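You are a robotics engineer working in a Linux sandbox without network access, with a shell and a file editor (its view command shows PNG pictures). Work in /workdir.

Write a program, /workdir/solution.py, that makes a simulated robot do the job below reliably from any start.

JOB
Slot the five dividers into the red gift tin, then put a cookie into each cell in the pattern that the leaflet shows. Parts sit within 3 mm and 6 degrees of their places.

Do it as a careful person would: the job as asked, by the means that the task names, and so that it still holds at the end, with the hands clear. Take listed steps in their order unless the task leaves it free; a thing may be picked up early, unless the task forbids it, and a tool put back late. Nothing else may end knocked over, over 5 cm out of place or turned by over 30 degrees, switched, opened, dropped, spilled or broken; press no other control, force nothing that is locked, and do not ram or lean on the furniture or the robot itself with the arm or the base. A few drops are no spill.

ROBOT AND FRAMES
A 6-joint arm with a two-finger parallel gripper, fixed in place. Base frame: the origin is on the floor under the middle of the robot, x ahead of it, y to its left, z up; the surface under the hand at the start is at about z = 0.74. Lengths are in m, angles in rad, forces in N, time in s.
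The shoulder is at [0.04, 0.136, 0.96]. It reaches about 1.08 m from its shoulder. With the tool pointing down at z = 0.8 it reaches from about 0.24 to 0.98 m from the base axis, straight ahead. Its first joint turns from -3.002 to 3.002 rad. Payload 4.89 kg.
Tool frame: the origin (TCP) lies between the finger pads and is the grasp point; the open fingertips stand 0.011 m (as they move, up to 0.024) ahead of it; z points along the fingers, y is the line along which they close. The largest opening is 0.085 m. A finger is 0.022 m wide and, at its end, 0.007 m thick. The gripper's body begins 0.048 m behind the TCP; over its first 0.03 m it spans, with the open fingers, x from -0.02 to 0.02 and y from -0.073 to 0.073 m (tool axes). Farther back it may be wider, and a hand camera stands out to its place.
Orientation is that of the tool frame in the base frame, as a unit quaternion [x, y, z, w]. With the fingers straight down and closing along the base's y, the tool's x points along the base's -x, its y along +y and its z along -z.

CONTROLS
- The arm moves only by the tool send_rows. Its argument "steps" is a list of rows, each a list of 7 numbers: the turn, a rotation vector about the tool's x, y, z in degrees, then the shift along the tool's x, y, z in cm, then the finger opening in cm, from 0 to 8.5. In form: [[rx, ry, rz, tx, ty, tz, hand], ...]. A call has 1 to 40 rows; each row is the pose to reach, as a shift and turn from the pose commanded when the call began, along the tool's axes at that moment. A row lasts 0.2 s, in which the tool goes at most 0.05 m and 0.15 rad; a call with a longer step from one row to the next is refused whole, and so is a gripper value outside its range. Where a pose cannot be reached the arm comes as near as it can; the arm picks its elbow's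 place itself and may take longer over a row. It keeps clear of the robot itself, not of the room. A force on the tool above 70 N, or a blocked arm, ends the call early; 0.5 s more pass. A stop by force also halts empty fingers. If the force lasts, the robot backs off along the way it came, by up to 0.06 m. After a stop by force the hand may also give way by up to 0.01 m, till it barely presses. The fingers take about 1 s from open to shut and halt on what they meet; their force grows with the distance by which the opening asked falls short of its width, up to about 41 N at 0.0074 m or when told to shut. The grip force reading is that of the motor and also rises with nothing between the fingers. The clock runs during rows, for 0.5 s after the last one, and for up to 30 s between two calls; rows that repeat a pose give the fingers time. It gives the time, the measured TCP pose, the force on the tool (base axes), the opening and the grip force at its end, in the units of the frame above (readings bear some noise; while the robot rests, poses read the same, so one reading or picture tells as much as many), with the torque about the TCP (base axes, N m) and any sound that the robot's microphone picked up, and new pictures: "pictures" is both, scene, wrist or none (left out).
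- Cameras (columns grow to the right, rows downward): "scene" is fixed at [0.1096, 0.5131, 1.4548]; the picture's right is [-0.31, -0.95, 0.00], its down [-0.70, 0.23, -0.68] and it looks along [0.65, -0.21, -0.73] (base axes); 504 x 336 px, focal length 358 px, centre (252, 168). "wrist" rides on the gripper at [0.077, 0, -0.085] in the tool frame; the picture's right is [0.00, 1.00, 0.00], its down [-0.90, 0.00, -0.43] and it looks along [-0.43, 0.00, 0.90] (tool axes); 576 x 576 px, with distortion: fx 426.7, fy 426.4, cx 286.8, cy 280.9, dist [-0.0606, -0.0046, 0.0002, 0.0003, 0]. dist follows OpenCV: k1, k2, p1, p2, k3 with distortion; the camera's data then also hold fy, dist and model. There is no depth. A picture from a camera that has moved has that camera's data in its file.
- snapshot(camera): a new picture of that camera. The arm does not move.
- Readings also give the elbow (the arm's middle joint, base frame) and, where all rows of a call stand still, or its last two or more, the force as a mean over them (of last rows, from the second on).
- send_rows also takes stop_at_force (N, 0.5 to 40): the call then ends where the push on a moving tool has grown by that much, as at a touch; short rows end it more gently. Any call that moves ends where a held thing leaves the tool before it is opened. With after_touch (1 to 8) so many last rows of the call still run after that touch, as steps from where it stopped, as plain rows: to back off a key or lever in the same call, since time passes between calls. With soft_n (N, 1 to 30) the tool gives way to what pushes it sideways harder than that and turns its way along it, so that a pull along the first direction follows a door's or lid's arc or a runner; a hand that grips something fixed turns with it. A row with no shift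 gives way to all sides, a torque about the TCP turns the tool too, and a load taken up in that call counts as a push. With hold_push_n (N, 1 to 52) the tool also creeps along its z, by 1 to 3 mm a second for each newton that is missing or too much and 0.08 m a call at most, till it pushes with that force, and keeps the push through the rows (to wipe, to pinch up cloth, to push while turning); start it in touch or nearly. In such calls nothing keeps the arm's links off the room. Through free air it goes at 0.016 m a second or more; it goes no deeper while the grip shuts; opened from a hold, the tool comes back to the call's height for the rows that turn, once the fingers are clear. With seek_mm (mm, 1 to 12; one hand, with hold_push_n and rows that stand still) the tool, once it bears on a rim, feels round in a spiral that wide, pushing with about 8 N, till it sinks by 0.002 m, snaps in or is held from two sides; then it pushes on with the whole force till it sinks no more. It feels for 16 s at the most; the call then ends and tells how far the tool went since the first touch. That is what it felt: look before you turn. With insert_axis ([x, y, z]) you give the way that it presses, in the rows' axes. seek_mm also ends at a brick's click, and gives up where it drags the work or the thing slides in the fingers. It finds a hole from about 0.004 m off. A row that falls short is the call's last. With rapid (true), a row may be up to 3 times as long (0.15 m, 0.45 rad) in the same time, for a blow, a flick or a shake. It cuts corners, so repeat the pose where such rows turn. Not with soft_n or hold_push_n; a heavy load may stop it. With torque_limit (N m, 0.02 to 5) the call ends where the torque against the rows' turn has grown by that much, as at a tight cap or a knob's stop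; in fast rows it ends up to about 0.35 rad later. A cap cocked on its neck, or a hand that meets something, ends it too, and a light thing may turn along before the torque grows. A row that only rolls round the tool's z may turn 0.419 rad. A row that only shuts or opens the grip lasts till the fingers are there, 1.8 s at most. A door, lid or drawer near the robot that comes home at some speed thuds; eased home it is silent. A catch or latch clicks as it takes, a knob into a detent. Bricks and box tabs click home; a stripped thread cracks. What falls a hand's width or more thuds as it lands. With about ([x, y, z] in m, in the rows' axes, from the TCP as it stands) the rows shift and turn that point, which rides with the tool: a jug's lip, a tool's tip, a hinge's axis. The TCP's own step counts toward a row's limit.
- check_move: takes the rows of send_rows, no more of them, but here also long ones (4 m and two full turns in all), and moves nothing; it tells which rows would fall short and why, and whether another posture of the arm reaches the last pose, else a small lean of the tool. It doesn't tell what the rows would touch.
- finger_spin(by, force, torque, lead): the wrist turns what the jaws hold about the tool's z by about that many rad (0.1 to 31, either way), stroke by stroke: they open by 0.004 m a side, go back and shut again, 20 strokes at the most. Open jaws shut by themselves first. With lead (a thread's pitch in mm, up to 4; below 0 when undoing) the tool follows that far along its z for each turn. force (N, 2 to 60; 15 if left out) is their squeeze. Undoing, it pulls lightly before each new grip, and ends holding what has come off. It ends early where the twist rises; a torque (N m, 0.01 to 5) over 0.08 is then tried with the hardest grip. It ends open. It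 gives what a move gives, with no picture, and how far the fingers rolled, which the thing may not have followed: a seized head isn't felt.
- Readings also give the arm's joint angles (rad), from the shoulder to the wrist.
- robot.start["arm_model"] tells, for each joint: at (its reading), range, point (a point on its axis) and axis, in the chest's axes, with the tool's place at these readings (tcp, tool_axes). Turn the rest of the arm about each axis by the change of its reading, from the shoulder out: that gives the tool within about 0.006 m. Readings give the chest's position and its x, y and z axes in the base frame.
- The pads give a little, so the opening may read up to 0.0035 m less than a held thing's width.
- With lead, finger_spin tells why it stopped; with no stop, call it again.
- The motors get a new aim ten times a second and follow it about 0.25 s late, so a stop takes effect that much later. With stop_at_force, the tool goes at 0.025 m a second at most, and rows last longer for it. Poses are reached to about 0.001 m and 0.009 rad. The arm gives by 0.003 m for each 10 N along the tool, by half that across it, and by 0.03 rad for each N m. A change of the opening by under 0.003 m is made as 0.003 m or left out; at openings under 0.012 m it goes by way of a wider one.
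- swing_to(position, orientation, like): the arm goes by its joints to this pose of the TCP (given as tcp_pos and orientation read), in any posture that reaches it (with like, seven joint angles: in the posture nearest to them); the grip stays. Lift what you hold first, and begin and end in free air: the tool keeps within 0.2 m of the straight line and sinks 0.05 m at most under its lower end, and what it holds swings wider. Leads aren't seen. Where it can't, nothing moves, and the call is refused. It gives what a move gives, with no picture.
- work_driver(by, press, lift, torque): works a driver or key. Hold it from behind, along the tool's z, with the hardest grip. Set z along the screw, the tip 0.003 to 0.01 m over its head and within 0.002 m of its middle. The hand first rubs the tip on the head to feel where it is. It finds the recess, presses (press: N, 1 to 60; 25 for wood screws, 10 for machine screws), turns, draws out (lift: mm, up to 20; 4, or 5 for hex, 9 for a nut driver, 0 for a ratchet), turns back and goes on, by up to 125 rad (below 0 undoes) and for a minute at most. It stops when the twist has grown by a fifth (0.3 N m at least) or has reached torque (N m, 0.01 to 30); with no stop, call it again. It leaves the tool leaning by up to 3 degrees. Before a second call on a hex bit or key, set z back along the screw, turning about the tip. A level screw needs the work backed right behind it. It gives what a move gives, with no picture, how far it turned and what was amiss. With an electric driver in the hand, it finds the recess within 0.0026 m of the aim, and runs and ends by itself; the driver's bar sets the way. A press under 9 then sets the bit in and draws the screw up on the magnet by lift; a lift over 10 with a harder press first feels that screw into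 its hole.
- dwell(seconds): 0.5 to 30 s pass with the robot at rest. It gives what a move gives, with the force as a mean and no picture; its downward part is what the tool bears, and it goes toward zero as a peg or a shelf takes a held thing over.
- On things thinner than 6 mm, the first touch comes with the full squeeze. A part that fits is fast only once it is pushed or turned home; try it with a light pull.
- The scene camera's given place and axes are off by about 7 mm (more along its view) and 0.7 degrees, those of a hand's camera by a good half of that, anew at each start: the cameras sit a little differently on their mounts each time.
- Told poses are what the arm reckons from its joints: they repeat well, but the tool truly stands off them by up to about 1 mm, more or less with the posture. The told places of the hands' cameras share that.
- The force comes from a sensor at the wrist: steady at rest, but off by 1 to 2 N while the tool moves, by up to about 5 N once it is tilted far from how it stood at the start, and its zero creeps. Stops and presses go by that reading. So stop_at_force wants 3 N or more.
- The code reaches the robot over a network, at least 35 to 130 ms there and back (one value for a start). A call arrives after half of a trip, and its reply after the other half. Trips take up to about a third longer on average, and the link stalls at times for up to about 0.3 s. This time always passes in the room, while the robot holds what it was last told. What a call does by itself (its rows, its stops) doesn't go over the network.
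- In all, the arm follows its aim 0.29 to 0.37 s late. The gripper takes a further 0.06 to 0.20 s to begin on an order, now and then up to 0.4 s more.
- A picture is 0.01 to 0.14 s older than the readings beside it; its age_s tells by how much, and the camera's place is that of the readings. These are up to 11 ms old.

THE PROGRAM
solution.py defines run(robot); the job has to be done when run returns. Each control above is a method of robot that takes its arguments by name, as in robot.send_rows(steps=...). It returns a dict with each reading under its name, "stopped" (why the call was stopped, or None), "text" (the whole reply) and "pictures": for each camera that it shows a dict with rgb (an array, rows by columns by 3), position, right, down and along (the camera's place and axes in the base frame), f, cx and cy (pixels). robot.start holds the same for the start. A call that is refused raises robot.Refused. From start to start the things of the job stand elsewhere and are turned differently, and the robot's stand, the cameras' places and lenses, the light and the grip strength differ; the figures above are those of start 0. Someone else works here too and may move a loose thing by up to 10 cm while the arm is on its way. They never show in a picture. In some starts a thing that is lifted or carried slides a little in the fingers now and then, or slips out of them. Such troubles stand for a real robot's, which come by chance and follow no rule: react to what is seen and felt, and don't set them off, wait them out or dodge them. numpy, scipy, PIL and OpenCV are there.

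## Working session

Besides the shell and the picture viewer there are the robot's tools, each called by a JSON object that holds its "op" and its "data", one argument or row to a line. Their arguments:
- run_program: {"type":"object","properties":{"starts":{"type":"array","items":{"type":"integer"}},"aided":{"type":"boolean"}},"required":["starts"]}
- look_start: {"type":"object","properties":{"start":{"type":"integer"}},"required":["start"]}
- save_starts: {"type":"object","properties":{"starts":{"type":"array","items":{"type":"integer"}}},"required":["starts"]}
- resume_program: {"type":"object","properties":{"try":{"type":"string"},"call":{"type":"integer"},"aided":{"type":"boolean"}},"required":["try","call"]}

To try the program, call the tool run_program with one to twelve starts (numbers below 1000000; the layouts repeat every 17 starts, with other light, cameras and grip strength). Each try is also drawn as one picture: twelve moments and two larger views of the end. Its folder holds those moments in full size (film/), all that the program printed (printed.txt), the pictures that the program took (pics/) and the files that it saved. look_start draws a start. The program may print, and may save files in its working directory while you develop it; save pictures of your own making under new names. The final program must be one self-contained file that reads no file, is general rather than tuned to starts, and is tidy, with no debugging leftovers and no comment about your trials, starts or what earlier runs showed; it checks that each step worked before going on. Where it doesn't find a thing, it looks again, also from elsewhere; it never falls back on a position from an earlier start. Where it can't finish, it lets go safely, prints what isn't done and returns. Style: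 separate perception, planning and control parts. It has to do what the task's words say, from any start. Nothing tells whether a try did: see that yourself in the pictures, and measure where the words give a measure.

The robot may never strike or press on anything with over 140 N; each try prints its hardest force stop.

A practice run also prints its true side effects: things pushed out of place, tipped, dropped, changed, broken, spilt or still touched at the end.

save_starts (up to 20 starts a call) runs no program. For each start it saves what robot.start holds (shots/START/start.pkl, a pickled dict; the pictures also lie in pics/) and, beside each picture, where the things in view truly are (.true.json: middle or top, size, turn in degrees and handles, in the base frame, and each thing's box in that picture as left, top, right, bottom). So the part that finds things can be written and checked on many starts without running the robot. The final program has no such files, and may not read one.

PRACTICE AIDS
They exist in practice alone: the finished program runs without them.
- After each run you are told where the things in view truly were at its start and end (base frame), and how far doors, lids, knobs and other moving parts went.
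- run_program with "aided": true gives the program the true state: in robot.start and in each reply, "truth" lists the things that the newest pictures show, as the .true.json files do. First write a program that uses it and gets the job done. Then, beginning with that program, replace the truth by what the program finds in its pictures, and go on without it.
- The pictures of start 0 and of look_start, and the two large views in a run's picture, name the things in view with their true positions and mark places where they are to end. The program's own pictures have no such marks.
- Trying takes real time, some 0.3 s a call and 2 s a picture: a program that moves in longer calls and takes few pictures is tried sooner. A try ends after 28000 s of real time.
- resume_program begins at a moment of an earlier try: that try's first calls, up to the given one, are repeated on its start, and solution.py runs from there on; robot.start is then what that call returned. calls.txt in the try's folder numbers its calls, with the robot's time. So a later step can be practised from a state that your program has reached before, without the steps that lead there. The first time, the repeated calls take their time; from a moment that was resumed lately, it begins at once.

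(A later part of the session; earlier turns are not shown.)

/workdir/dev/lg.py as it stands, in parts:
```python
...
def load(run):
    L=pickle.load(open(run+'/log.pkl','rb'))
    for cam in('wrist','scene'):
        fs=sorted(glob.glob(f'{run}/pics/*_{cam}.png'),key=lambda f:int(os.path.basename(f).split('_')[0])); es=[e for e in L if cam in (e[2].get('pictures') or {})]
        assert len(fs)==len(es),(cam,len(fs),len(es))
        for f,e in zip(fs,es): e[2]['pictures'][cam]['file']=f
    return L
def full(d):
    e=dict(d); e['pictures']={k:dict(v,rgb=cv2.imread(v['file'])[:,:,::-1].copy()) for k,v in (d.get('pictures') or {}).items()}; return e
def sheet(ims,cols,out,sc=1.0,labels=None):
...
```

```bash
cd /workdir; ls; ls dev runs | head -100; cat dev/p0.py; cat dev/ctl0.py
```

```text
dev
pics
runs
shots
solution.py
start0
v
dev:
base.py
ctl0.py
exp1.py
lg.py
mont.py
oracle.py
p0.py
proto.py
rec.py
seq.py

runs:
002_start1
003_start5
004_start5
005_start11
005_start16
005_start2
005_start8
006_start11
007_start16
008_start9
009_start9
010_start9
011_start0
011_start9
012_start9
013_start9
014_start9
015_start9
016_start9
017_start9
018_start0
018_start13
018_start4
018_start9
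"""Slot five dividers into the gift tin, then fill its ten cells as the leaflet shows."""
from dataclasses import dataclass, field, replace
from itertools import product

import cv2
import numpy as np
from scipy.ndimage import gaussian_filter1d, map_coordinates
from scipy.optimize import least_squares, linear_sum_assignment
from scipy.spatial.transform import Rotation

# ======================================================================
# The parts, the hand and plane geometry (metres, radians)
# ======================================================================

UP = np.array([0.0, 0.0, 1.0])
TABLE_Z = 0.74
FLOOR_Z = TABLE_Z + 0.004            # inside of the tin and of the tray
GRID_Z = FLOOR_Z + 0.030             # top of a seated divider
RACK_Z = TABLE_Z + 0.036             # top of a divider in the rack
PITCH = 0.044                        # from cell to cell
LONG, SHORT = 0.218, 0.086           # lengths of the dividers
FINGER_HALF_WIDTH = 0.011


def unit(angle):
    return np.array([np.cos(angle), np.sin(angle), 0.0])


def wrap(angle, period=2 * np.pi):
    return (angle + period / 2) % period - period / 2


def turn(rotation_vector):
    return Rotation.from_rotvec(rotation_vector).as_matrix()


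def turn_of(matrix):
    return Rotation.from_matrix(matrix).as_rotvec()


def at_height(point, z):
    return np.array([point[0], point[1], z])


@dataclass(frozen=True)
class Pose:
    """A tool pose: its x axis points along heading, then it leans about the closing line."""
    p: np.ndarray
    heading: float
    lean: float = 0.0

    @property
    def R(self):
        x = unit(self.heading)
        c, s = np.cos(self.lean), np.sin(self.lean)
        return np.column_stack([c * x + s * UP, unit(self.heading - np.pi / 2), s * x - c * UP])

    def shifted(self, shift):
        return replace(self, p=self.p + shift)
class Reach:
    """What the arm can reach, from the lengths in its model."""

    def __init__(self, start):
        model = start["arm_model"]
        point, axis = np.array(model["point"]), np.array(model["axis"])
        self.shoulder = at_height(point[0], 0.0) + start["chest position"]
        self.side = (point[5] - point[0]) @ axis[1]
        self.wrist = abs((point[6] - point[5]) @ axis[5])
        self.hand = (model["tcp"] - point[5]) @ axis[6]
        links = [point[3] - point[1], point[4] - point[3]]
        self.length = sum(np.linalg.norm(np.cross(link, axis[1])) for link in links)
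        self.roll_limit = model["range"][6][1]

    def azimuth(self, pose):
        """The direction of the arm's plane at this pose."""
        x, y, _ = pose.p - self.hand * pose.R[:, 2] - self.shoulder
        return np.arctan2(y, x) - np.arcsin(min(1.0, self.side / np.hypot(x, y)))

    def roll(self, pose):
        """The heading from the arm's plane, 0 to 2 pi: the last joint can't pass these ends."""
        return (pose.heading - self.azimuth(pose)) % (2 * np.pi)

    def spare(self, pose):
        """How much farther the arm could stretch at this pose; negative where it is out of reach."""
        x, _, z = pose.R.T
        normal = unit(self.azimuth(pose) + np.pi / 2)
        outward = np.cross(z, normal)
        outward /= np.linalg.norm(outward)
        if np.arccos(np.clip(-x @ outward, -1, 1)) > self.roll_limit - 0.12:
            return -1.0
        forearm_end = pose.p - self.hand * z - self.wrist * outward - self.side * normal
        return self.length - np.linalg.norm(forearm_end - self.shoulder)

    def allows(self, *poses, margin=0.008):
        return all(self.spare(pose) >= margin for pose in poses)


class Arm:
    """Moves the tool through absolute poses and keeps track of the pose last commanded."""

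    def __init__(self, robot):
        self.robot = robot
        self.reach = Reach(robot.start)
        self.read(robot.start)
        self.aim_p, self.aim_R = self.p, self.R
        self.opening = 0.085

    def read(self, reply):
        self.reply = reply
        self.p = np.array(reply["tcp_pos"])
        self.R = Rotation.from_quat(reply["orientation"]).as_matrix()

    @property
    def pose(self):
        y, x = self.aim_R[:, 1], self.aim_R[:, 0]
        return Pose(self.aim_p, np.arctan2(y[1], y[0]) + np.pi / 2, np.arcsin(x[2]))

    def line(self, a, b, step):
        """Poses from a to b, turning the way that the last joint allows."""
        roll_a, roll_b = self.reach.roll(a), self.reach.roll(b)
        swing = roll_b - roll_a + self.reach.azimuth(b) - self.reach.azimuth(a)
        count = int(np.ceil(max(np.linalg.norm(b.p - a.p) / step,
                                np.hypot(swing, b.lean - a.lean) / 0.13, 1)))
        return [Pose(a.p + t * (b.p - a.p), a.heading + t * swing, a.lean + t * (b.lean - a.lean))
                for t in np.arange(1, count + 1) / count]

    def send(self, path, **options):
        rows = [[*np.degrees(turn_of(self.aim_R.T @ pose.R)),
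                 *(100 * self.aim_R.T @ (pose.p - self.aim_p)), 100 * self.opening] for pose in path]
        before = self.pose
        self.read(self.robot.send_rows(steps=np.array(rows).tolist(), **options))
        end = path[-1]
        if self.reply["stopped"]:
            passed = [pose for a, b in zip([before] + path, path) for pose in self.line(a, b, 0.0005)]
            end = min(passed, key=lambda pose: np.linalg.norm(pose.p - self.p)
                      + 0.05 * np.linalg.norm(pose.R - self.R))
        miss_p, miss_R = self.p - end.p, turn_of(self.R @ end.R.T)
        far = np.linalg.norm(miss_p) > 0.004 or np.linalg.norm(miss_R) > 0.03
        gain = 1.0 if far else 0.0 if self.reply["stopped"] else 0.2
        self.aim_p, self.aim_R = end.p + gain * miss_p, turn(gain * miss_R) @ end.R
        return not self.reply["stopped"]

    def move(self, *goals, step=0.035, opening=None, look=False, touch=None):
        """Go through the goals on straight lines. False if the move ended early."""
        if opening is not None:
            self.opening = opening
        path = [self.pose]
        for goal in goals:
            path += self.line(path[-1], goal, step)
        path = path[1:] + ([] if touch else path[-1:])
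        while path:
            part, path = path[:36], path[36:]
            options = {"stop_at_force": touch} if touch else {}
            if look and not path:
                options["pictures"] = "wrist"
            if not self.send(part, **options):
                return False
        return True

    def grip(self, opening, look=False):
        self.opening = opening
        options = {"pictures": "wrist"} if look else {}
        self.read(self.robot.send_rows(steps=[[0, 0, 0, 0, 0, 0, 100 * opening]] * 3, **options))
        return self.reply["opening"]
```

```bash
cd /workdir; cat dev/oracle.py; cat dev/rec.py; cat dev/lg.py; cat dev/mont.py; nproc; free -g
```

```text
def things(d,name): return [t for t in d['truth'] if name in t['name']]
LEANS=np.radians([0,8,-8,14,-14,20,-20,26,-26,32])
def tip_pose(pt,h,a,ahead):
    P=Pose(np.array(pt,float),h,a); return P.shifted(-ahead*P.R[:,2])
def run(robot):
    a=Arm(robot); S=robot.start; rc=a.reach
    def mv(tag,*g,**k):
        robot.tag=tag; ok=a.move(*g,**k); d=a.reply
        e=a.p-g[-1].p
        if not ok or np.abs(e).max()>0.0015: print(tag,d['time_s'],np.round(1000*e,1),d['wrist_force'],d['opening'],d['stopped'],d.get('sound',''))
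        return ok
    def T(n): return things(a.reply,n)
    def tin():
        t=T('tin')[0]; return at_height(t['centre'],0),np.radians(t['yaw'])
    c,y=tin()
    for k,(dh,z) in enumerate([(np.pi,0.93),(np.pi/2,0.88),(-np.pi/2,0.88)]):
        h=np.arctan2(c[1],c[0])+dh
        for ln in LEANS:
            P=Pose(at_height(c,z),h,ln); P=P.shifted(-(z-0.8)*(np.tan(ln-0.44))*unit(h))
            if rc.allows(P): mv('calib',P,look=True); break
    for i in range(5):
        dv=T('divider')[i]; c,y=tin(); t=c+(0 if i==0 else (i-2.5)*0.044)*unit(y); sy=y if i==0 else y+np.pi/2
        best=None
        for ln,off,f1,f2 in product(LEANS,[0] if i==0 else [-0.02,0.02],(0,np.pi),(0,np.pi)):
            h1=np.radians(dv['yaw'])+f1; h2=sy+f2; dep=0.014-0.011*abs(np.sin(ln))
            G=tip_pose(at_height(dv['centre'],RACK_Z-dep)+off*unit(h1),h1,ln,0.024); P=tip_pose(at_height(t,GRID_Z-dep)+off*unit(h2),h2,ln,0.024)
            if rc.allows(G,G.shifted(.06*UP),P,P.shifted(.06*UP)):
                cost=abs(ln)*(3 if ln>0 else 4)+0.1*abs(rc.roll(G)-rc.roll(P))+0.1*abs(rc.roll(P)-np.pi)+(0.3 if off>0 else 0)
                if best is None or cost<best[0]: best=(cost,G,P,off,dep)
        if best is None: print('no plan',i); return
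        _,G,P,off,dep=best; print('div',i,'lean',np.degrees(G.lean),'off',off,'rolls',rc.roll(G),rc.roll(P))
        mv('rack_over',G.shifted(.06*UP),opening=0.02,look=True)
        mv('rack_low',G.shifted(.02*UP),look=True)
        mv('rack_at',G,touch=8); a.grip(0)
        if not mv('rack_lift',G.shifted(.03*UP),step=0.01) or not mv('carry',G.shifted(.06*UP),P.shifted(.06*UP),look=True):
            print('LOST',T('divider')[i]); a.move(a.pose,look=True); print(T('divider')[i]); continue
        for _ in range(2):
            c,y=tin(); t=c+(0 if i==0 else (i-2.5)*0.044)*unit(y); h2=P.heading+wrap((y if i==0 else y+np.pi/2)-P.heading,np.pi)
            P=tip_pose(at_height(t,GRID_Z-dep)+off*unit(h2),h2,P.lean,0.024)
            mv('tin_low',P.shifted(.038*UP),look=True)
            if np.linalg.norm(tin()[0]-c)<0.002: break
        print('  held',T('divider')[i]['tilt'],np.round(1000*(T('divider')[i]['centre']-a.p-(at_height(t,0.759)-P.p)),1))
        robot.tag='in'; a.move(P.shifted(-.006*UP),step=0.005,touch=10); print('  depth',round(1000*(a.p[2]-P.p[2]),1))
        a.grip(0.015); mv('tin_out',P.shifted(.06*UP),look=True); print('  ',T('divider')[i]['centre'],T('divider')[i]['tilt'])
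    order=['snow','strawberry','chocolate','pandan','pineapple']
    for row in (0,1):
      for k,kind in enumerate(order):
        for attempt in range(3):
            ck=T(kind)[row]; c,y=tin(); sg=1 if row==0 else -1
            if attempt==0 and row==0 and k==0: y0=y
            y=y0+wrap(y-y0,np.pi)
            t=c+sg*((k-2)*0.044*unit(y)+0.0224*unit(y+np.pi/2))
            best=None
            for ln in LEANS:
                lo=0.011*abs(np.sin(ln)); hs=np.radians(np.arange(0,360,15))
                Gs=[G for G in (tip_pose(at_height(ck['centre'],FLOOR_Z+0.003+lo),h,ln,0.022) for h in hs) if rc.allows(G,G.shifted(.055*UP))]
                Ps=[G for G in (tip_pose(at_height(t,GRID_Z+0.002+lo),h,ln,0.022) for h in hs) if rc.allows(G,G.shifted(.03*UP))]
                if Gs and Ps:
                    best=min(product(Gs,Ps),key=lambda gp:abs(rc.roll(gp[0])-rc.roll(gp[1]))+0.3*abs(rc.roll(gp[0])-np.pi)); break
            if best is None: print('no plan',kind); break
            G,P=best
            mv('ck_over',G.shifted(.055*UP),opening=0.042,look=True)
            if np.linalg.norm(np.array(T(kind)[row]['centre'])-ck['centre'])>0.002: print('MOVED over',kind,ck['centre'],T(kind)[row]['centre']); continue
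            mv('ck_at',G,look=True,touch=6)
            if np.linalg.norm(np.array(T(kind)[row]['centre'])-ck['centre'])>0.002: print('MOVED at',kind,ck['centre'],T(kind)[row]['centre']); mv('up',G.shifted(.055*UP),look=True); continue
            o=a.grip(0.027); f=a.reply['finger_force']
            if not mv('ck_carry',G.shifted(.055*UP),P.shifted(.026*UP),look=True):
                a.move(a.pose,look=True,opening=0.042); print('LOST',T(kind)[row]); continue
            mv('ck_cell',P,step=0.01,look=True); h=T(kind)[row]
            a.grip(0.036); mv('ck_out',P.shifted(.04*UP),look=True); e=T(kind)[row]
            print(kind,'lean',round(np.degrees(G.lean)),o,f,'held',h['tilt'],h['foot_top_z'][0],np.round(1000*(h['centre']-t)[:2]),'end',e['tilt'],np.round(1000*(e['centre']-t)[:2]))
            break
    c,y=tin()
    for h in (y,y+np.pi):
        for ln in LEANS:
            P=Pose(at_height(c,0.9),h,ln); P=P.shifted(-(0.12)*(np.tan(ln-0.2))*unit(h))
            if rc.allows(P): mv('final',P,opening=0.085,look=True); break

import pickle as _pk
class _Rec:
    def __init__(s,r):
        s._r=r; s.Refused=r.Refused; s.start=r.start; s.log=[('start',{},s._slim(r.start),'')]; s.tag=''
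    def _slim(s,d):
        e=dict(d); e.pop('text',None)
        if e.get('pictures'): e['pictures']={k:{a:b for a,b in v.items() if a!='rgb'} for k,v in e['pictures'].items()}
        return e
    def __getattr__(s,n):
        f=getattr(s._r,n)
        def g(**k):
            d=f(**k); s.log.append((n,k,s._slim(d),s.tag)); return d
        return g
_run=run
def run(robot):
    r=_Rec(robot)
    try: _run(r)
    finally: _pk.dump(r.log,open('log.pkl','wb'))
import pickle,glob,cv2,numpy as np,json,os
from scipy.spatial.transform import Rotation as Rot
np.set_printoptions(precision=4,suppress=True,linewidth=220)
def load(run):
    L=pickle.load(open(run+'/log.pkl','rb'))
    for cam in('wrist','scene'):
        fs=sorted(glob.glob(f'{run}/pics/*_{cam}.png'),key=lambda f:int(os.path.basename(f).split('_')[0])); es=[e for e in L if cam in (e[2].get('pictures') or {})]
        assert len(fs)==len(es),(cam,len(fs),len(es))
        for f,e in zip(fs,es): e[2]['pictures'][cam]['file']=f
    return L
def full(d):
    e=dict(d); e['pictures']={k:dict(v,rgb=cv2.imread(v['file'])[:,:,::-1].copy()) for k,v in (d.get('pictures') or {}).items()}; return e
def sheet(ims,cols,out,sc=1.0,labels=None):
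    o=[]
    for i,im in enumerate(ims):
        im=cv2.resize(np.ascontiguousarray(im[:,:,::-1]),None,fx=sc,fy=sc,interpolation=cv2.INTER_AREA if sc<1 else cv2.INTER_CUBIC)
        if labels: cv2.putText(im,str(labels[i]),(3,14),0,0.45,(0,255,255),1)
        o.append(im)
    h=max(i.shape[0] for i in o); w=max(i.shape[1] for i in o)
    o=[cv2.copyMakeBorder(i,0,h-i.shape[0],0,w-i.shape[1],0) for i in o]
    while len(o)%cols: o.append(np.zeros_like(o[0]))
    cv2.imwrite(out,np.vstack([np.hstack(o[i:i+cols]) for i in range(0,len(o),cols)]))
import sys,cv2,numpy as np
# mont.py out cols scale files...
out,cols,sc=sys.argv[1],int(sys.argv[2]),float(sys.argv[3])
ims=[]
for f in sys.argv[4:]:
    im=cv2.imread(f); im=cv2.resize(im,None,fx=sc,fy=sc,interpolation=cv2.INTER_CUBIC if sc>1 else cv2.INTER_AREA)
    cv2.putText(im,f.split('/')[-1][:-4],(5,16),0,0.5,(0,255,255),1); ims.append(im)
h=max(i.shape[0] for i in ims); w=max(i.shape[1] for i in ims)
ims=[cv2.copyMakeBorder(i,0,h-i.shape[0],0,w-i.shape[1],0) for i in ims]
while len(ims)%cols: ims.append(np.zeros_like(ims[0]))
cv2.imwrite(out,np.vstack([np.hstack(ims[i:i+cols]) for i in range(0,len(ims),cols)]))
2
               total        used        free      shared  buff/cache   available
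Mem:               3           0           3           0           0           3
Swap:              0           0           0
```

```bash
cd /workdir; ls shots/0 shots/0/pics; python dev/mont.py v/scenes.png 3 1.2 shots/{0,1,2,3,4,5,6,7,8}/pics/*scene.png; python dev/mont.py v/scenes2.png 3 1.2 shots/{9,10,11,12,13,14,15,16}/pics/*scene.png; cat shots/0/pics/*scene.true.json | head -c 5000
```

```text
shots/0:
pics
start.pkl

shots/0/pics:
000_scene.json
000_scene.png
000_scene.true.json
000_wrist.json
000_wrist.png
000_wrist.true.json
{"time_s": 0.0, "things": [{"name": "gift tin", "centre": [0.661, 0.398, 0.752], "size": [0.226, 0.094, 0.024], "yaw": 50.0, "tilt": 0, "foot_top_z": [0.74, 0.764], "box": [169, 164, 268, 222]}, {"name": "long divider", "centre": [0.899, 0.145, 0.761], "size": [0.218, 0.003, 0.03], "yaw": 45.0, "tilt": 0, "foot_top_z": [0.746, 0.776], "box": [246, 98, 313, 126]}, {"name": "short divider", "centre": [0.803, 0.241, 0.761], "size": [0.086, 0.003, 0.03], "yaw": 45.0, "tilt": 0, "foot_top_z": [0.746, 0.776], "box": [245, 130, 274, 148]}, {"name": "short divider", "centre": [0.827, 0.217, 0.761], "size": [0.086, 0.003, 0.03], "yaw": 45.0, "tilt": 0, "foot_top_z": [0.746, 0.776], "box": [251, 124, 279, 140]}, {"name": "short divider", "centre": [0.851, 0.193, 0.761], "size": [0.086, 0.003, 0.03], "yaw": 45.0, "tilt": 0, "foot_top_z": [0.746, 0.776], "box": [256, 117, 283, 133]}, {"name": "short divider", "centre": [0.875, 0.169, 0.761], "size": [0.086, 0.003, 0.03], "yaw": 45.0, "tilt": 0, "foot_top_z": [0.746, 0.776], "box": [261, 110, 288, 127]}, {"name": "pineapple tart", "centre": [0.498, 0.551, 0.755], "size": [0.029, 0.029, 0.022], "yaw": -113.0, "tilt": 0, "foot_top_z": [0.744, 0.765], "box": [161, 260, 176, 275]}, {"name": "pineapple tart",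 "centre": [0.54, 0.509, 0.755], "size": [0.029, 0.029, 0.022], "yaw": -144.0, "tilt": 0, "foot_top_z": [0.744, 0.765], "box": [177, 238, 191, 252]}, {"name": "pandan cookie", "centre": [0.576, 0.625, 0.752], "size": [0.029, 0.029, 0.016], "yaw": 53.0, "tilt": 0, "foot_top_z": [0.744, 0.76], "box": [121, 240, 136, 254]}, {"name": "pandan cookie", "centre": [0.62, 0.582, 0.752], "size": [0.029, 0.029, 0.016], "yaw": 8.0, "tilt": 0, "foot_top_z": [0.744, 0.76], "box": [139, 219, 153, 232]}, {"name": "chocolate cashew cookie", "centre": [0.422, 0.477, 0.754], "size": [0.029, 0.029, 0.019], "yaw": 106.0, "tilt": 0, "foot_top_z": [0.744, 0.763], "box": [204, 283, 220, 299]}, {"name": "chocolate cashew cookie", "centre": [0.464, 0.434, 0.754], "size": [0.029, 0.029, 0.019], "yaw": -161.0, "tilt": 0, "foot_top_z": [0.744, 0.763], "box": [219, 258, 234, 274]}, {"name": "strawberry cookie", "centre": [0.537, 0.588, 0.752], "size": [0.029, 0.029, 0.016], "yaw": 78.0, "tilt": 0, "foot_top_z": [0.744, 0.76], "box": [141, 250, 156, 264]}, {"name": "strawberry cookie", "centre": [0.581, 0.546, 0.752], "size": [0.029, 0.029, 0.016], "yaw": -127.0, "tilt": 0, "foot_top_z": [0.744, 0.76], "box": [157, 228, 171, 242]}, {"name": "snow cookie", "centre": [0.461, 0.516, 0.754], "size": [0.029, 0.029, 0.02], "yaw": 123.0, "tilt": 0, "foot_top_z": [0.744, 0.764], "box": [181, 271, 196, 286]}, {"name": "snow cookie", "centre": [0.501, 0.469, 0.754], "size": [0.029, 0.029, 0.02], "yaw": -9.0, "tilt": 0, "foot_top_z": [0.744, 0.764], "box": [199, 248, 213, 263]}]}
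```

View /workdir/v/scenes.png

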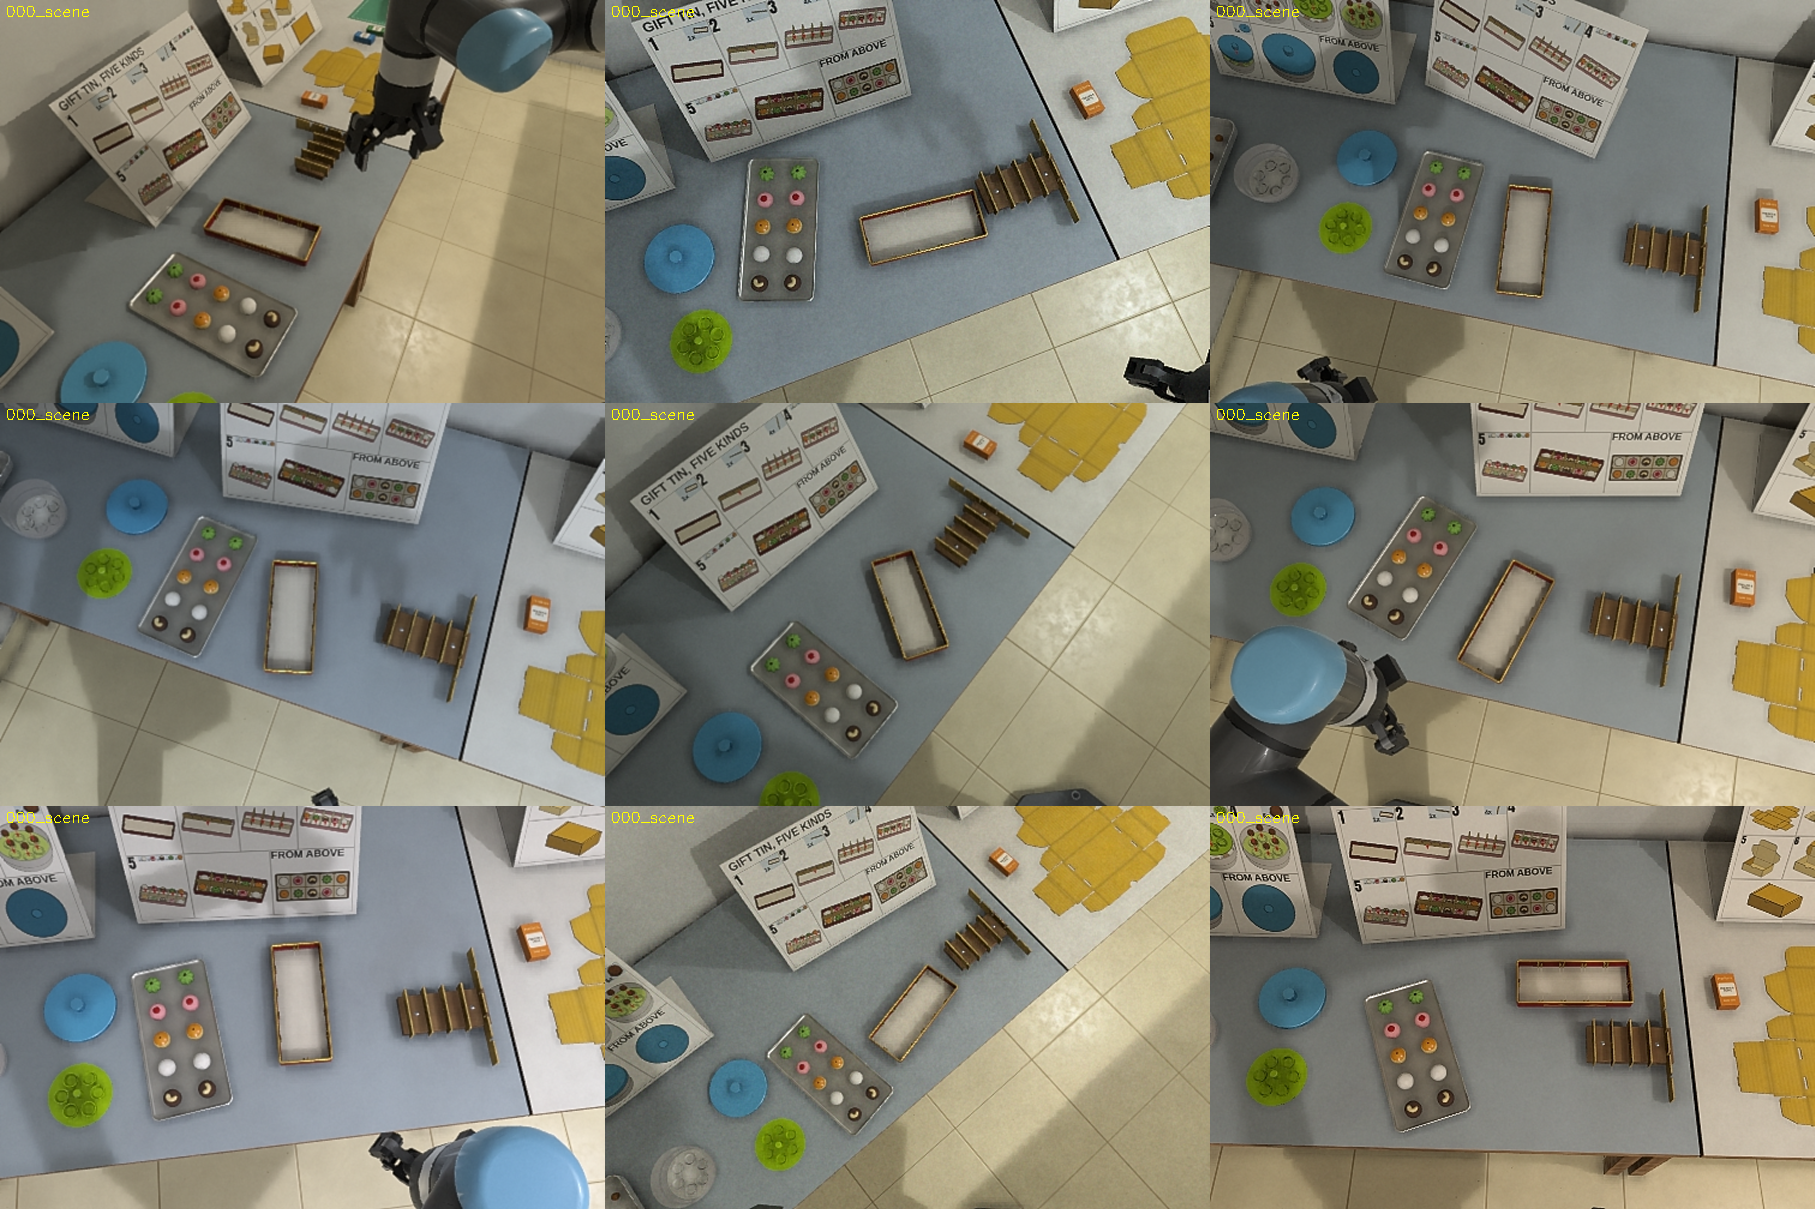

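View /workdir/v/scenes2.png

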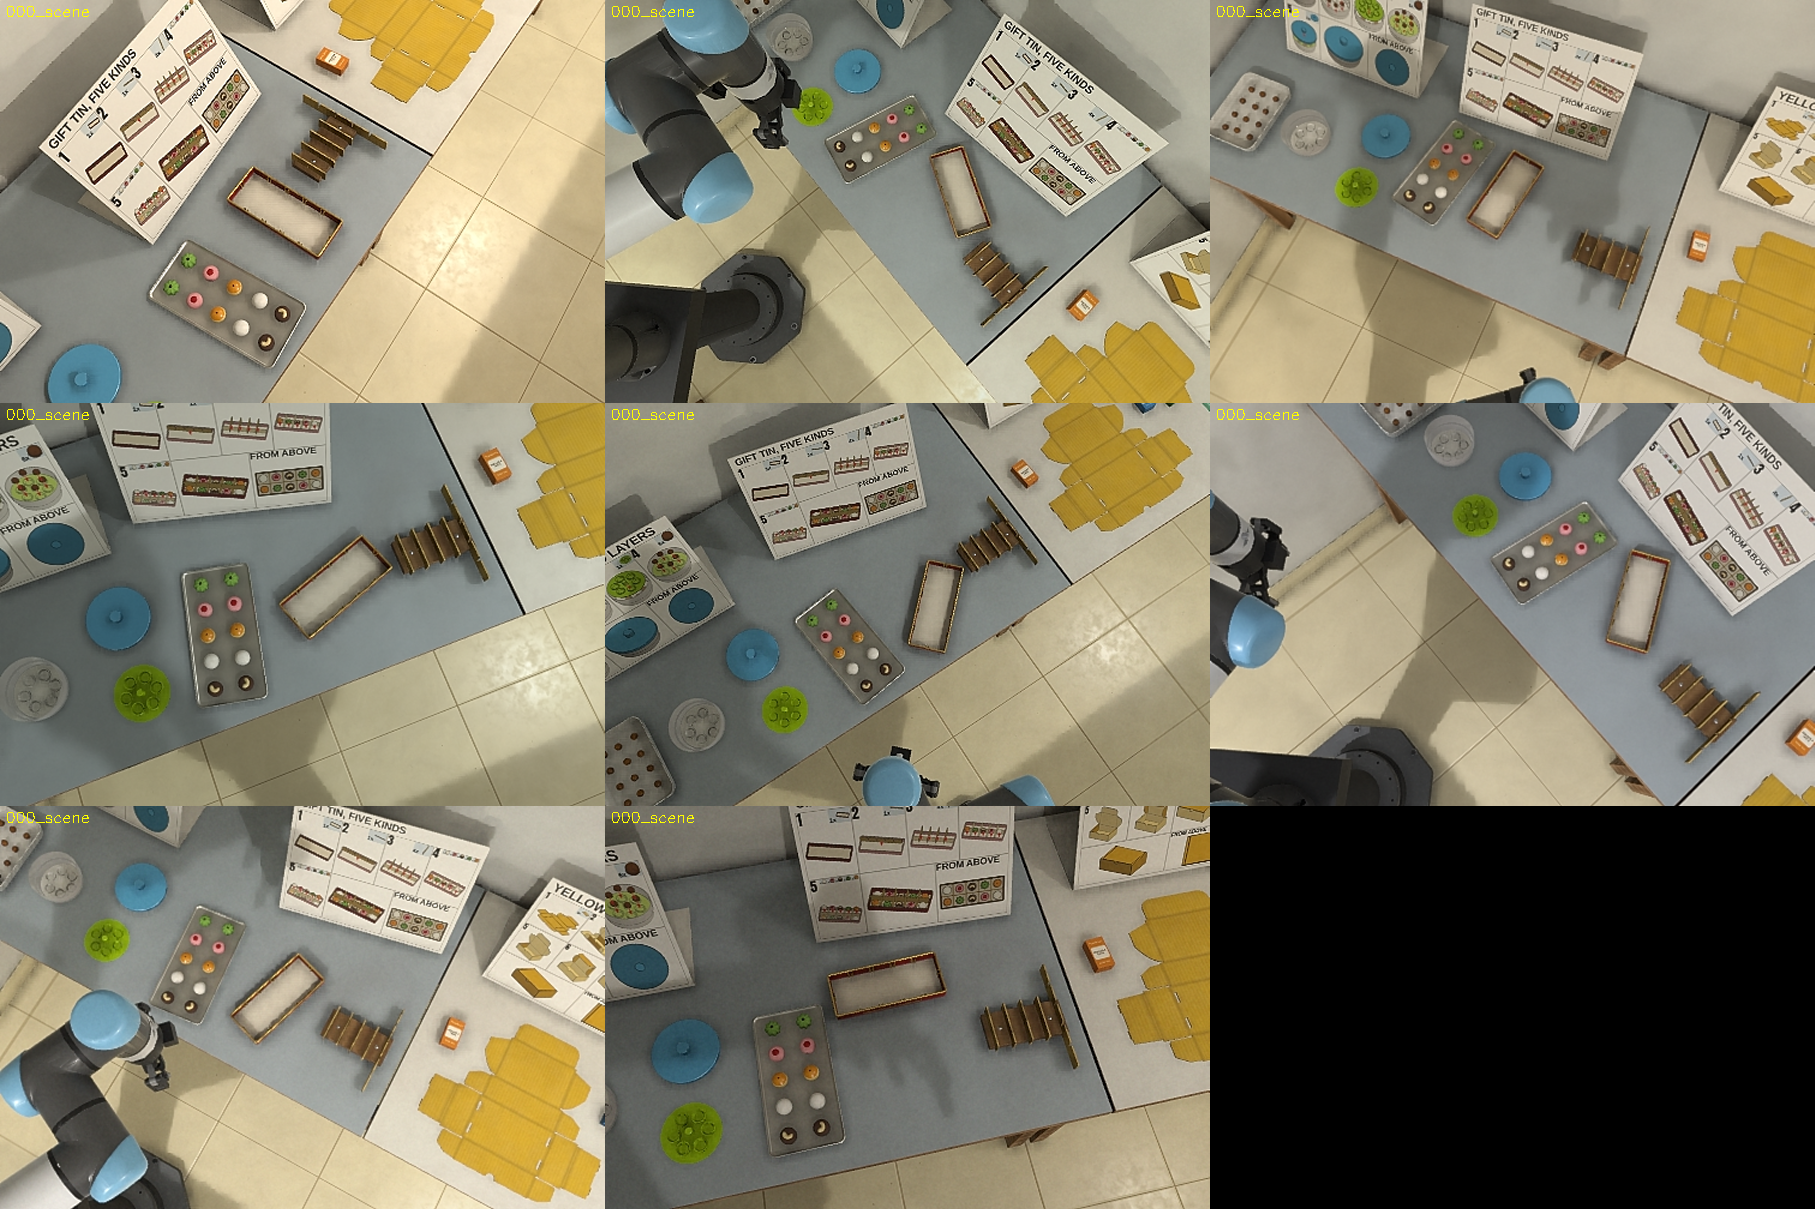

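```bash
cd /workdir; cat dev/base.py dev/proto.py | head -150; cat > /tmp/a.py <<'E'
import sys; sys.path.insert(0,'dev')
from lg import *
L=load('runs/005_start2')
es=[e for e in L if 'wrist' in (e[2].get('pictures') or {})]
print([e[3] for e in es])
sel=es[1:4]+es[4:15]+es[29:35]
sheet([full(e[2])['pictures']['wrist']['rgb'] for e in sel],5,'v/w.png',0.66,[e[3] for e in sel])
print({k:(v if k!='pictures' and k!='truth' and k!='arm_model' else '..') for k,v in es[2][2].items()}); print(es[2][2]['pictures'])
E
python /tmp/a.py
```

```text
import numpy as np, cv2, pickle, time
from scipy.spatial.transform import Rotation as Rot

def down(yaw):
    "tool pointing down, tool x along heading yaw"
    x=np.array([np.cos(yaw),np.sin(yaw),0]); z=np.array([0,0,-1.]); return np.column_stack([x,np.cross(z,x),z])

class Arm:
    def __init__(s,robot):
        s.r=robot; s.take(robot.start); s.hand=8.5
    def take(s,d):
        s.last=d; s.p=np.array(d['tcp_pos']); s.R=Rot.from_quat(d['orientation']).as_matrix(); return d
    def rows(s,p,R,step=0.04,ang=0.12,hand=None):
        if hand is not None: s.hand=hand
        dp=s.R.T@(np.asarray(p)-s.p); rv=Rot.from_matrix(s.R.T@R).as_rotvec()
        n=int(max(1,np.ceil(np.linalg.norm(dp)/step),np.ceil(np.linalg.norm(rv)/ang)))
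        return [[*np.degrees(rv*k/n),*(100*dp*k/n),s.hand] for k in range(1,n+1)]
    def go(s,p,R,step=0.04,ang=0.12,hand=None,hold=1,**kw):
        rows=s.rows(p,R,step,ang,hand); rows+=[rows[-1]]*hold
        return s.take(s.r.send_rows(steps=[[float(v) for v in r] for r in rows],**kw))
def brief(d):
    return {k:d[k] for k in ('time_s','tcp_pos','orientation','wrist_force','torque','opening','finger_force','stopped')}
import numpy as np, cv2, pickle, time
from scipy.spatial.transform import Rotation as Rot
np.set_printoptions(precision=4,suppress=True,linewidth=200)
def unit(a): return np.array([np.cos(a),np.sin(a),0.])
def att(h,lean=0.):
    x=unit(h); z=np.array([0,0,-1.]); return np.column_stack([x,np.cross(z,x),z])@Rot.from_rotvec([0,lean,0]).as_matrix()
def ahead(o):
    return 0.024-0.013*(o/0.085)**2
LOG=[]
class Arm:
    def __init__(s,robot):
        s.r=robot; s.take(robot.start); s.hand=8.5
    def take(s,d):
        s.last=d; s.p=np.array(d['tcp_pos']); s.R=Rot.from_quat(d['orientation']).as_matrix(); return d
    def go(s,p,R=None,step=0.04,ang=0.12,hand=None,hold=1,tag='',**kw):
        if R is None: R=s.R
        if hand is not None: s.hand=hand*100
        dp=s.R.T@(np.asarray(p)-s.p); rv=Rot.from_matrix(s.R.T@R).as_rotvec()
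        n=int(max(1,np.ceil(np.linalg.norm(dp)/step),np.ceil(np.linalg.norm(rv)/ang)))
        rows=[[*np.degrees(rv*k/n),*(100*dp*k/n),s.hand] for k in range(1,n+1)]
        rows+=[rows[-1]]*hold
        d=s.take(s.r.send_rows(steps=[[float(v) for v in r] for r in rows],**kw))
        print(tag,'t',d['time_s'],'err mm',np.round(1000*(s.p-p),1),'mrad',np.round(1000*Rot.from_matrix(s.R@R.T).as_rotvec()),'F',d['wrist_force'],'o',d['opening'],d['finger_force'],d['stopped'],d.get('sound',''))
        if d.get('pictures'): LOG.append((tag,d))
        return d
    def grip(s,o,n=5,tag='',**kw):
        s.hand=o*100
        d=s.take(s.r.send_rows(steps=[[0,0,0,0,0,0,s.hand]]*n,**kw))
        print(tag,'grip',o,'t',d['time_s'],'F',d['wrist_force'],'o',d['opening'],d['finger_force'],d['stopped'],d.get('sound',''))
        if d.get('pictures'): LOG.append((tag,d))
        return d
def things(d,name): return [t for t in d['truth'] if name in t['name']]
Z=np.array([0,0,1.])
def run(robot):
    try: job(robot)
    finally: pickle.dump(LOG,open('log.pkl','wb'))
def job(robot):
    a=Arm(robot); S=robot.start
    tin=things(S,'tin')[0]; c=np.array(tin['centre']); c[2]=0; y=np.radians(tin['yaw'])
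    u=unit(y); v=unit(y+np.pi/2)
    divs=things(S,'long')+things(S,'short')
    for i,dv in enumerate(divs):
        R=att(np.radians(225)); off=0 if i==0 else -0.02
        g=np.array(dv['centre'])+off*R[:,0]; g[2]=0.776-0.013+0.024
        a.go(g+0.06*Z,R,hand=0.02,tag='over',pictures='wrist')
        a.go(g+0.015*Z,R,tag='low',pictures='wrist')
        a.go(g,R,tag='at',stop_at_force=8)
        a.grip(0,tag='shut',pictures='wrist')
        a.go(g+0.03*Z,R,step=0.01,tag='lift')
        a.go(g+0.07*Z,R,tag='lifted',pictures='wrist')
        R=att(y+np.pi if i==0 else y+np.pi/2)
        t=c+(0 if i==0 else (i-2.5)*0.044)*u+off*R[:,0]; t[2]=0.772-0.013+0.024
        a.go(t+0.075*Z,R,tag='overtin',pictures='wrist')
        a.go(t+0.036*Z,R,tag='lowtin')
        d=a.go(t+0.036*Z,R,tag='lowtin2',pictures='wrist')
        print(things(d,'divider')[i],things(d,'tin'))
        d=a.go(t-0.006*Z,R,step=0.005,hold=0,tag='in',stop_at_force=10,pictures='wrist')
        print(things(d,'divider')[i],things(d,'tin'))
        a.grip(0.015,tag='open')
        d=a.go(t+0.075*Z,R,tag='out',pictures='wrist')
        print(things(d,'divider')[i],things(d,'tin'))
    order=['snow','strawberry','chocolate','pandan','pineapple']
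    for row in (0,1):
        for k,kind in enumerate(order):
            ck=things(S,kind)[row]
            R=att(y+np.pi)
            g=np.array(ck['centre']); tip=0.003 if row==0 else 0.006; g[2]=0.744+tip+0.0225
            a.go(g+0.07*Z,R,hand=0.042,tag='overck',pictures='wrist')
            a.go(g,R,tag='atck',pictures='wrist')
            a.grip(0.027,tag='shutck')
            a.go(g+0.08*Z,R,step=0.02,tag='liftck',pictures='wrist')
            sg=1 if row==0 else -1
            t=c+sg*((k-2)*0.044*u+0.0228*v); t[2]=0.773+0.0225
            a.go(t+0.05*Z,R,tag='overcell',pictures='wrist')
            a.go(t,R,tag='cell',stop_at_force=5)
            d=a.go(t,R,tag='cell2',pictures='wrist')
            print(things(d,kind)[row],t)
            a.grip(0.036,tag='drop')
            d=a.go(t+0.05*Z,R,tag='outck',pictures='wrist')
            print(things(d,kind)[row])
    a.go(c+0.9*Z,R,hand=0.085,tag='final',pictures='both')
['', 'calib', 'calib', 'calib', 'rack_over', 'rack_low', 'carry', 'tin_low', 'tin_out', 'rack_over', 'rack_low', 'carry', 'tin_low', 'tin_out', 'rack_over', 'rack_low', 'carry', 'tin_low', 'tin_out', 'rack_over', 'rack_low', 'carry', 'tin_low', 'tin_out', 'rack_over', 'rack_low', 'carry', 'tin_low', 'tin_out', 'ck_over', 'ck_at', 'ck_carry', 'ck_cell', 'ck_out', 'ck_over', 'ck_at', 'ck_carry', 'ck_cell', 'ck_out', 'ck_over', 'ck_at', 'ck_carry', 'ck_cell', 'ck_out', 'ck_over', 'ck_at', 'ck_carry', 'ck_cell', 'ck_out', 'ck_over', 'ck_at', 'ck_carry', 'ck_cell', 'ck_out', 'ck_over', 'ck_at', 'ck_carry', 'ck_cell', 'ck_out', 'ck_over', 'ck_at', 'ck_carry', 'ck_cell', 'ck_out', 'ck_over', 'ck_at', 'ck_carry', 'ck_cell', 'ck_out', 'ck_over', 'ck_at', 'ck_carry', 'ck_cell', 'ck_out', 'ck_over', 'ck_at', 'ck_carry', 'ck_cell', 'ck_out', 'final', 'final']
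{'stopped': None, 'time_s': 6.5, 'tcp_pos': [0.7162, 0.4394, 0.8802], 'orientation': [0.508, 0.862, 0.0, 0.0], 'wrist_force': [-0.6, -0.8, 0.1], 'torque': [0.12, -0.09, 0.0], 'opening': 0.0852, 'finger_force': 0.1, 'joint angles': [0.419, 0.813, 0.0, 1.096, 1.909, 1.571, 1.484], 'elbow': [0.339, 0.1319, 1.2521], "joints allow a turn about the tool's z of": [1.571, -4.538], 'chest position': [0.0, 0.0002, 0.9599], 'chest axes': [[1.0, 0.0, 0.0], [0.0, 1.0, 0.0], [0.0, 0.0, 1.0]], 'truth': '..', 'pictures': '..'}
{'wrist': {'position': array([0.6795, 0.5069, 0.9647]), 'right': array([ 0.8744,  0.4853, -0.0006]), 'down': array([ 0.4384, -0.7893,  0.4298]), 'along': array([ 0.2081, -0.376 , -0.9029]), 'f': 426.7, 'cx': 286.8, 'cy': 280.9, 'fy': 426.4, 'dist': array([-0.0606, -0.0046,  0.0002,  0.0003,  0.    ]), 'model': 'radial', 'age_s': 0.021, 'file': 'runs/005_start2/pics/002_wrist.png'}}
```

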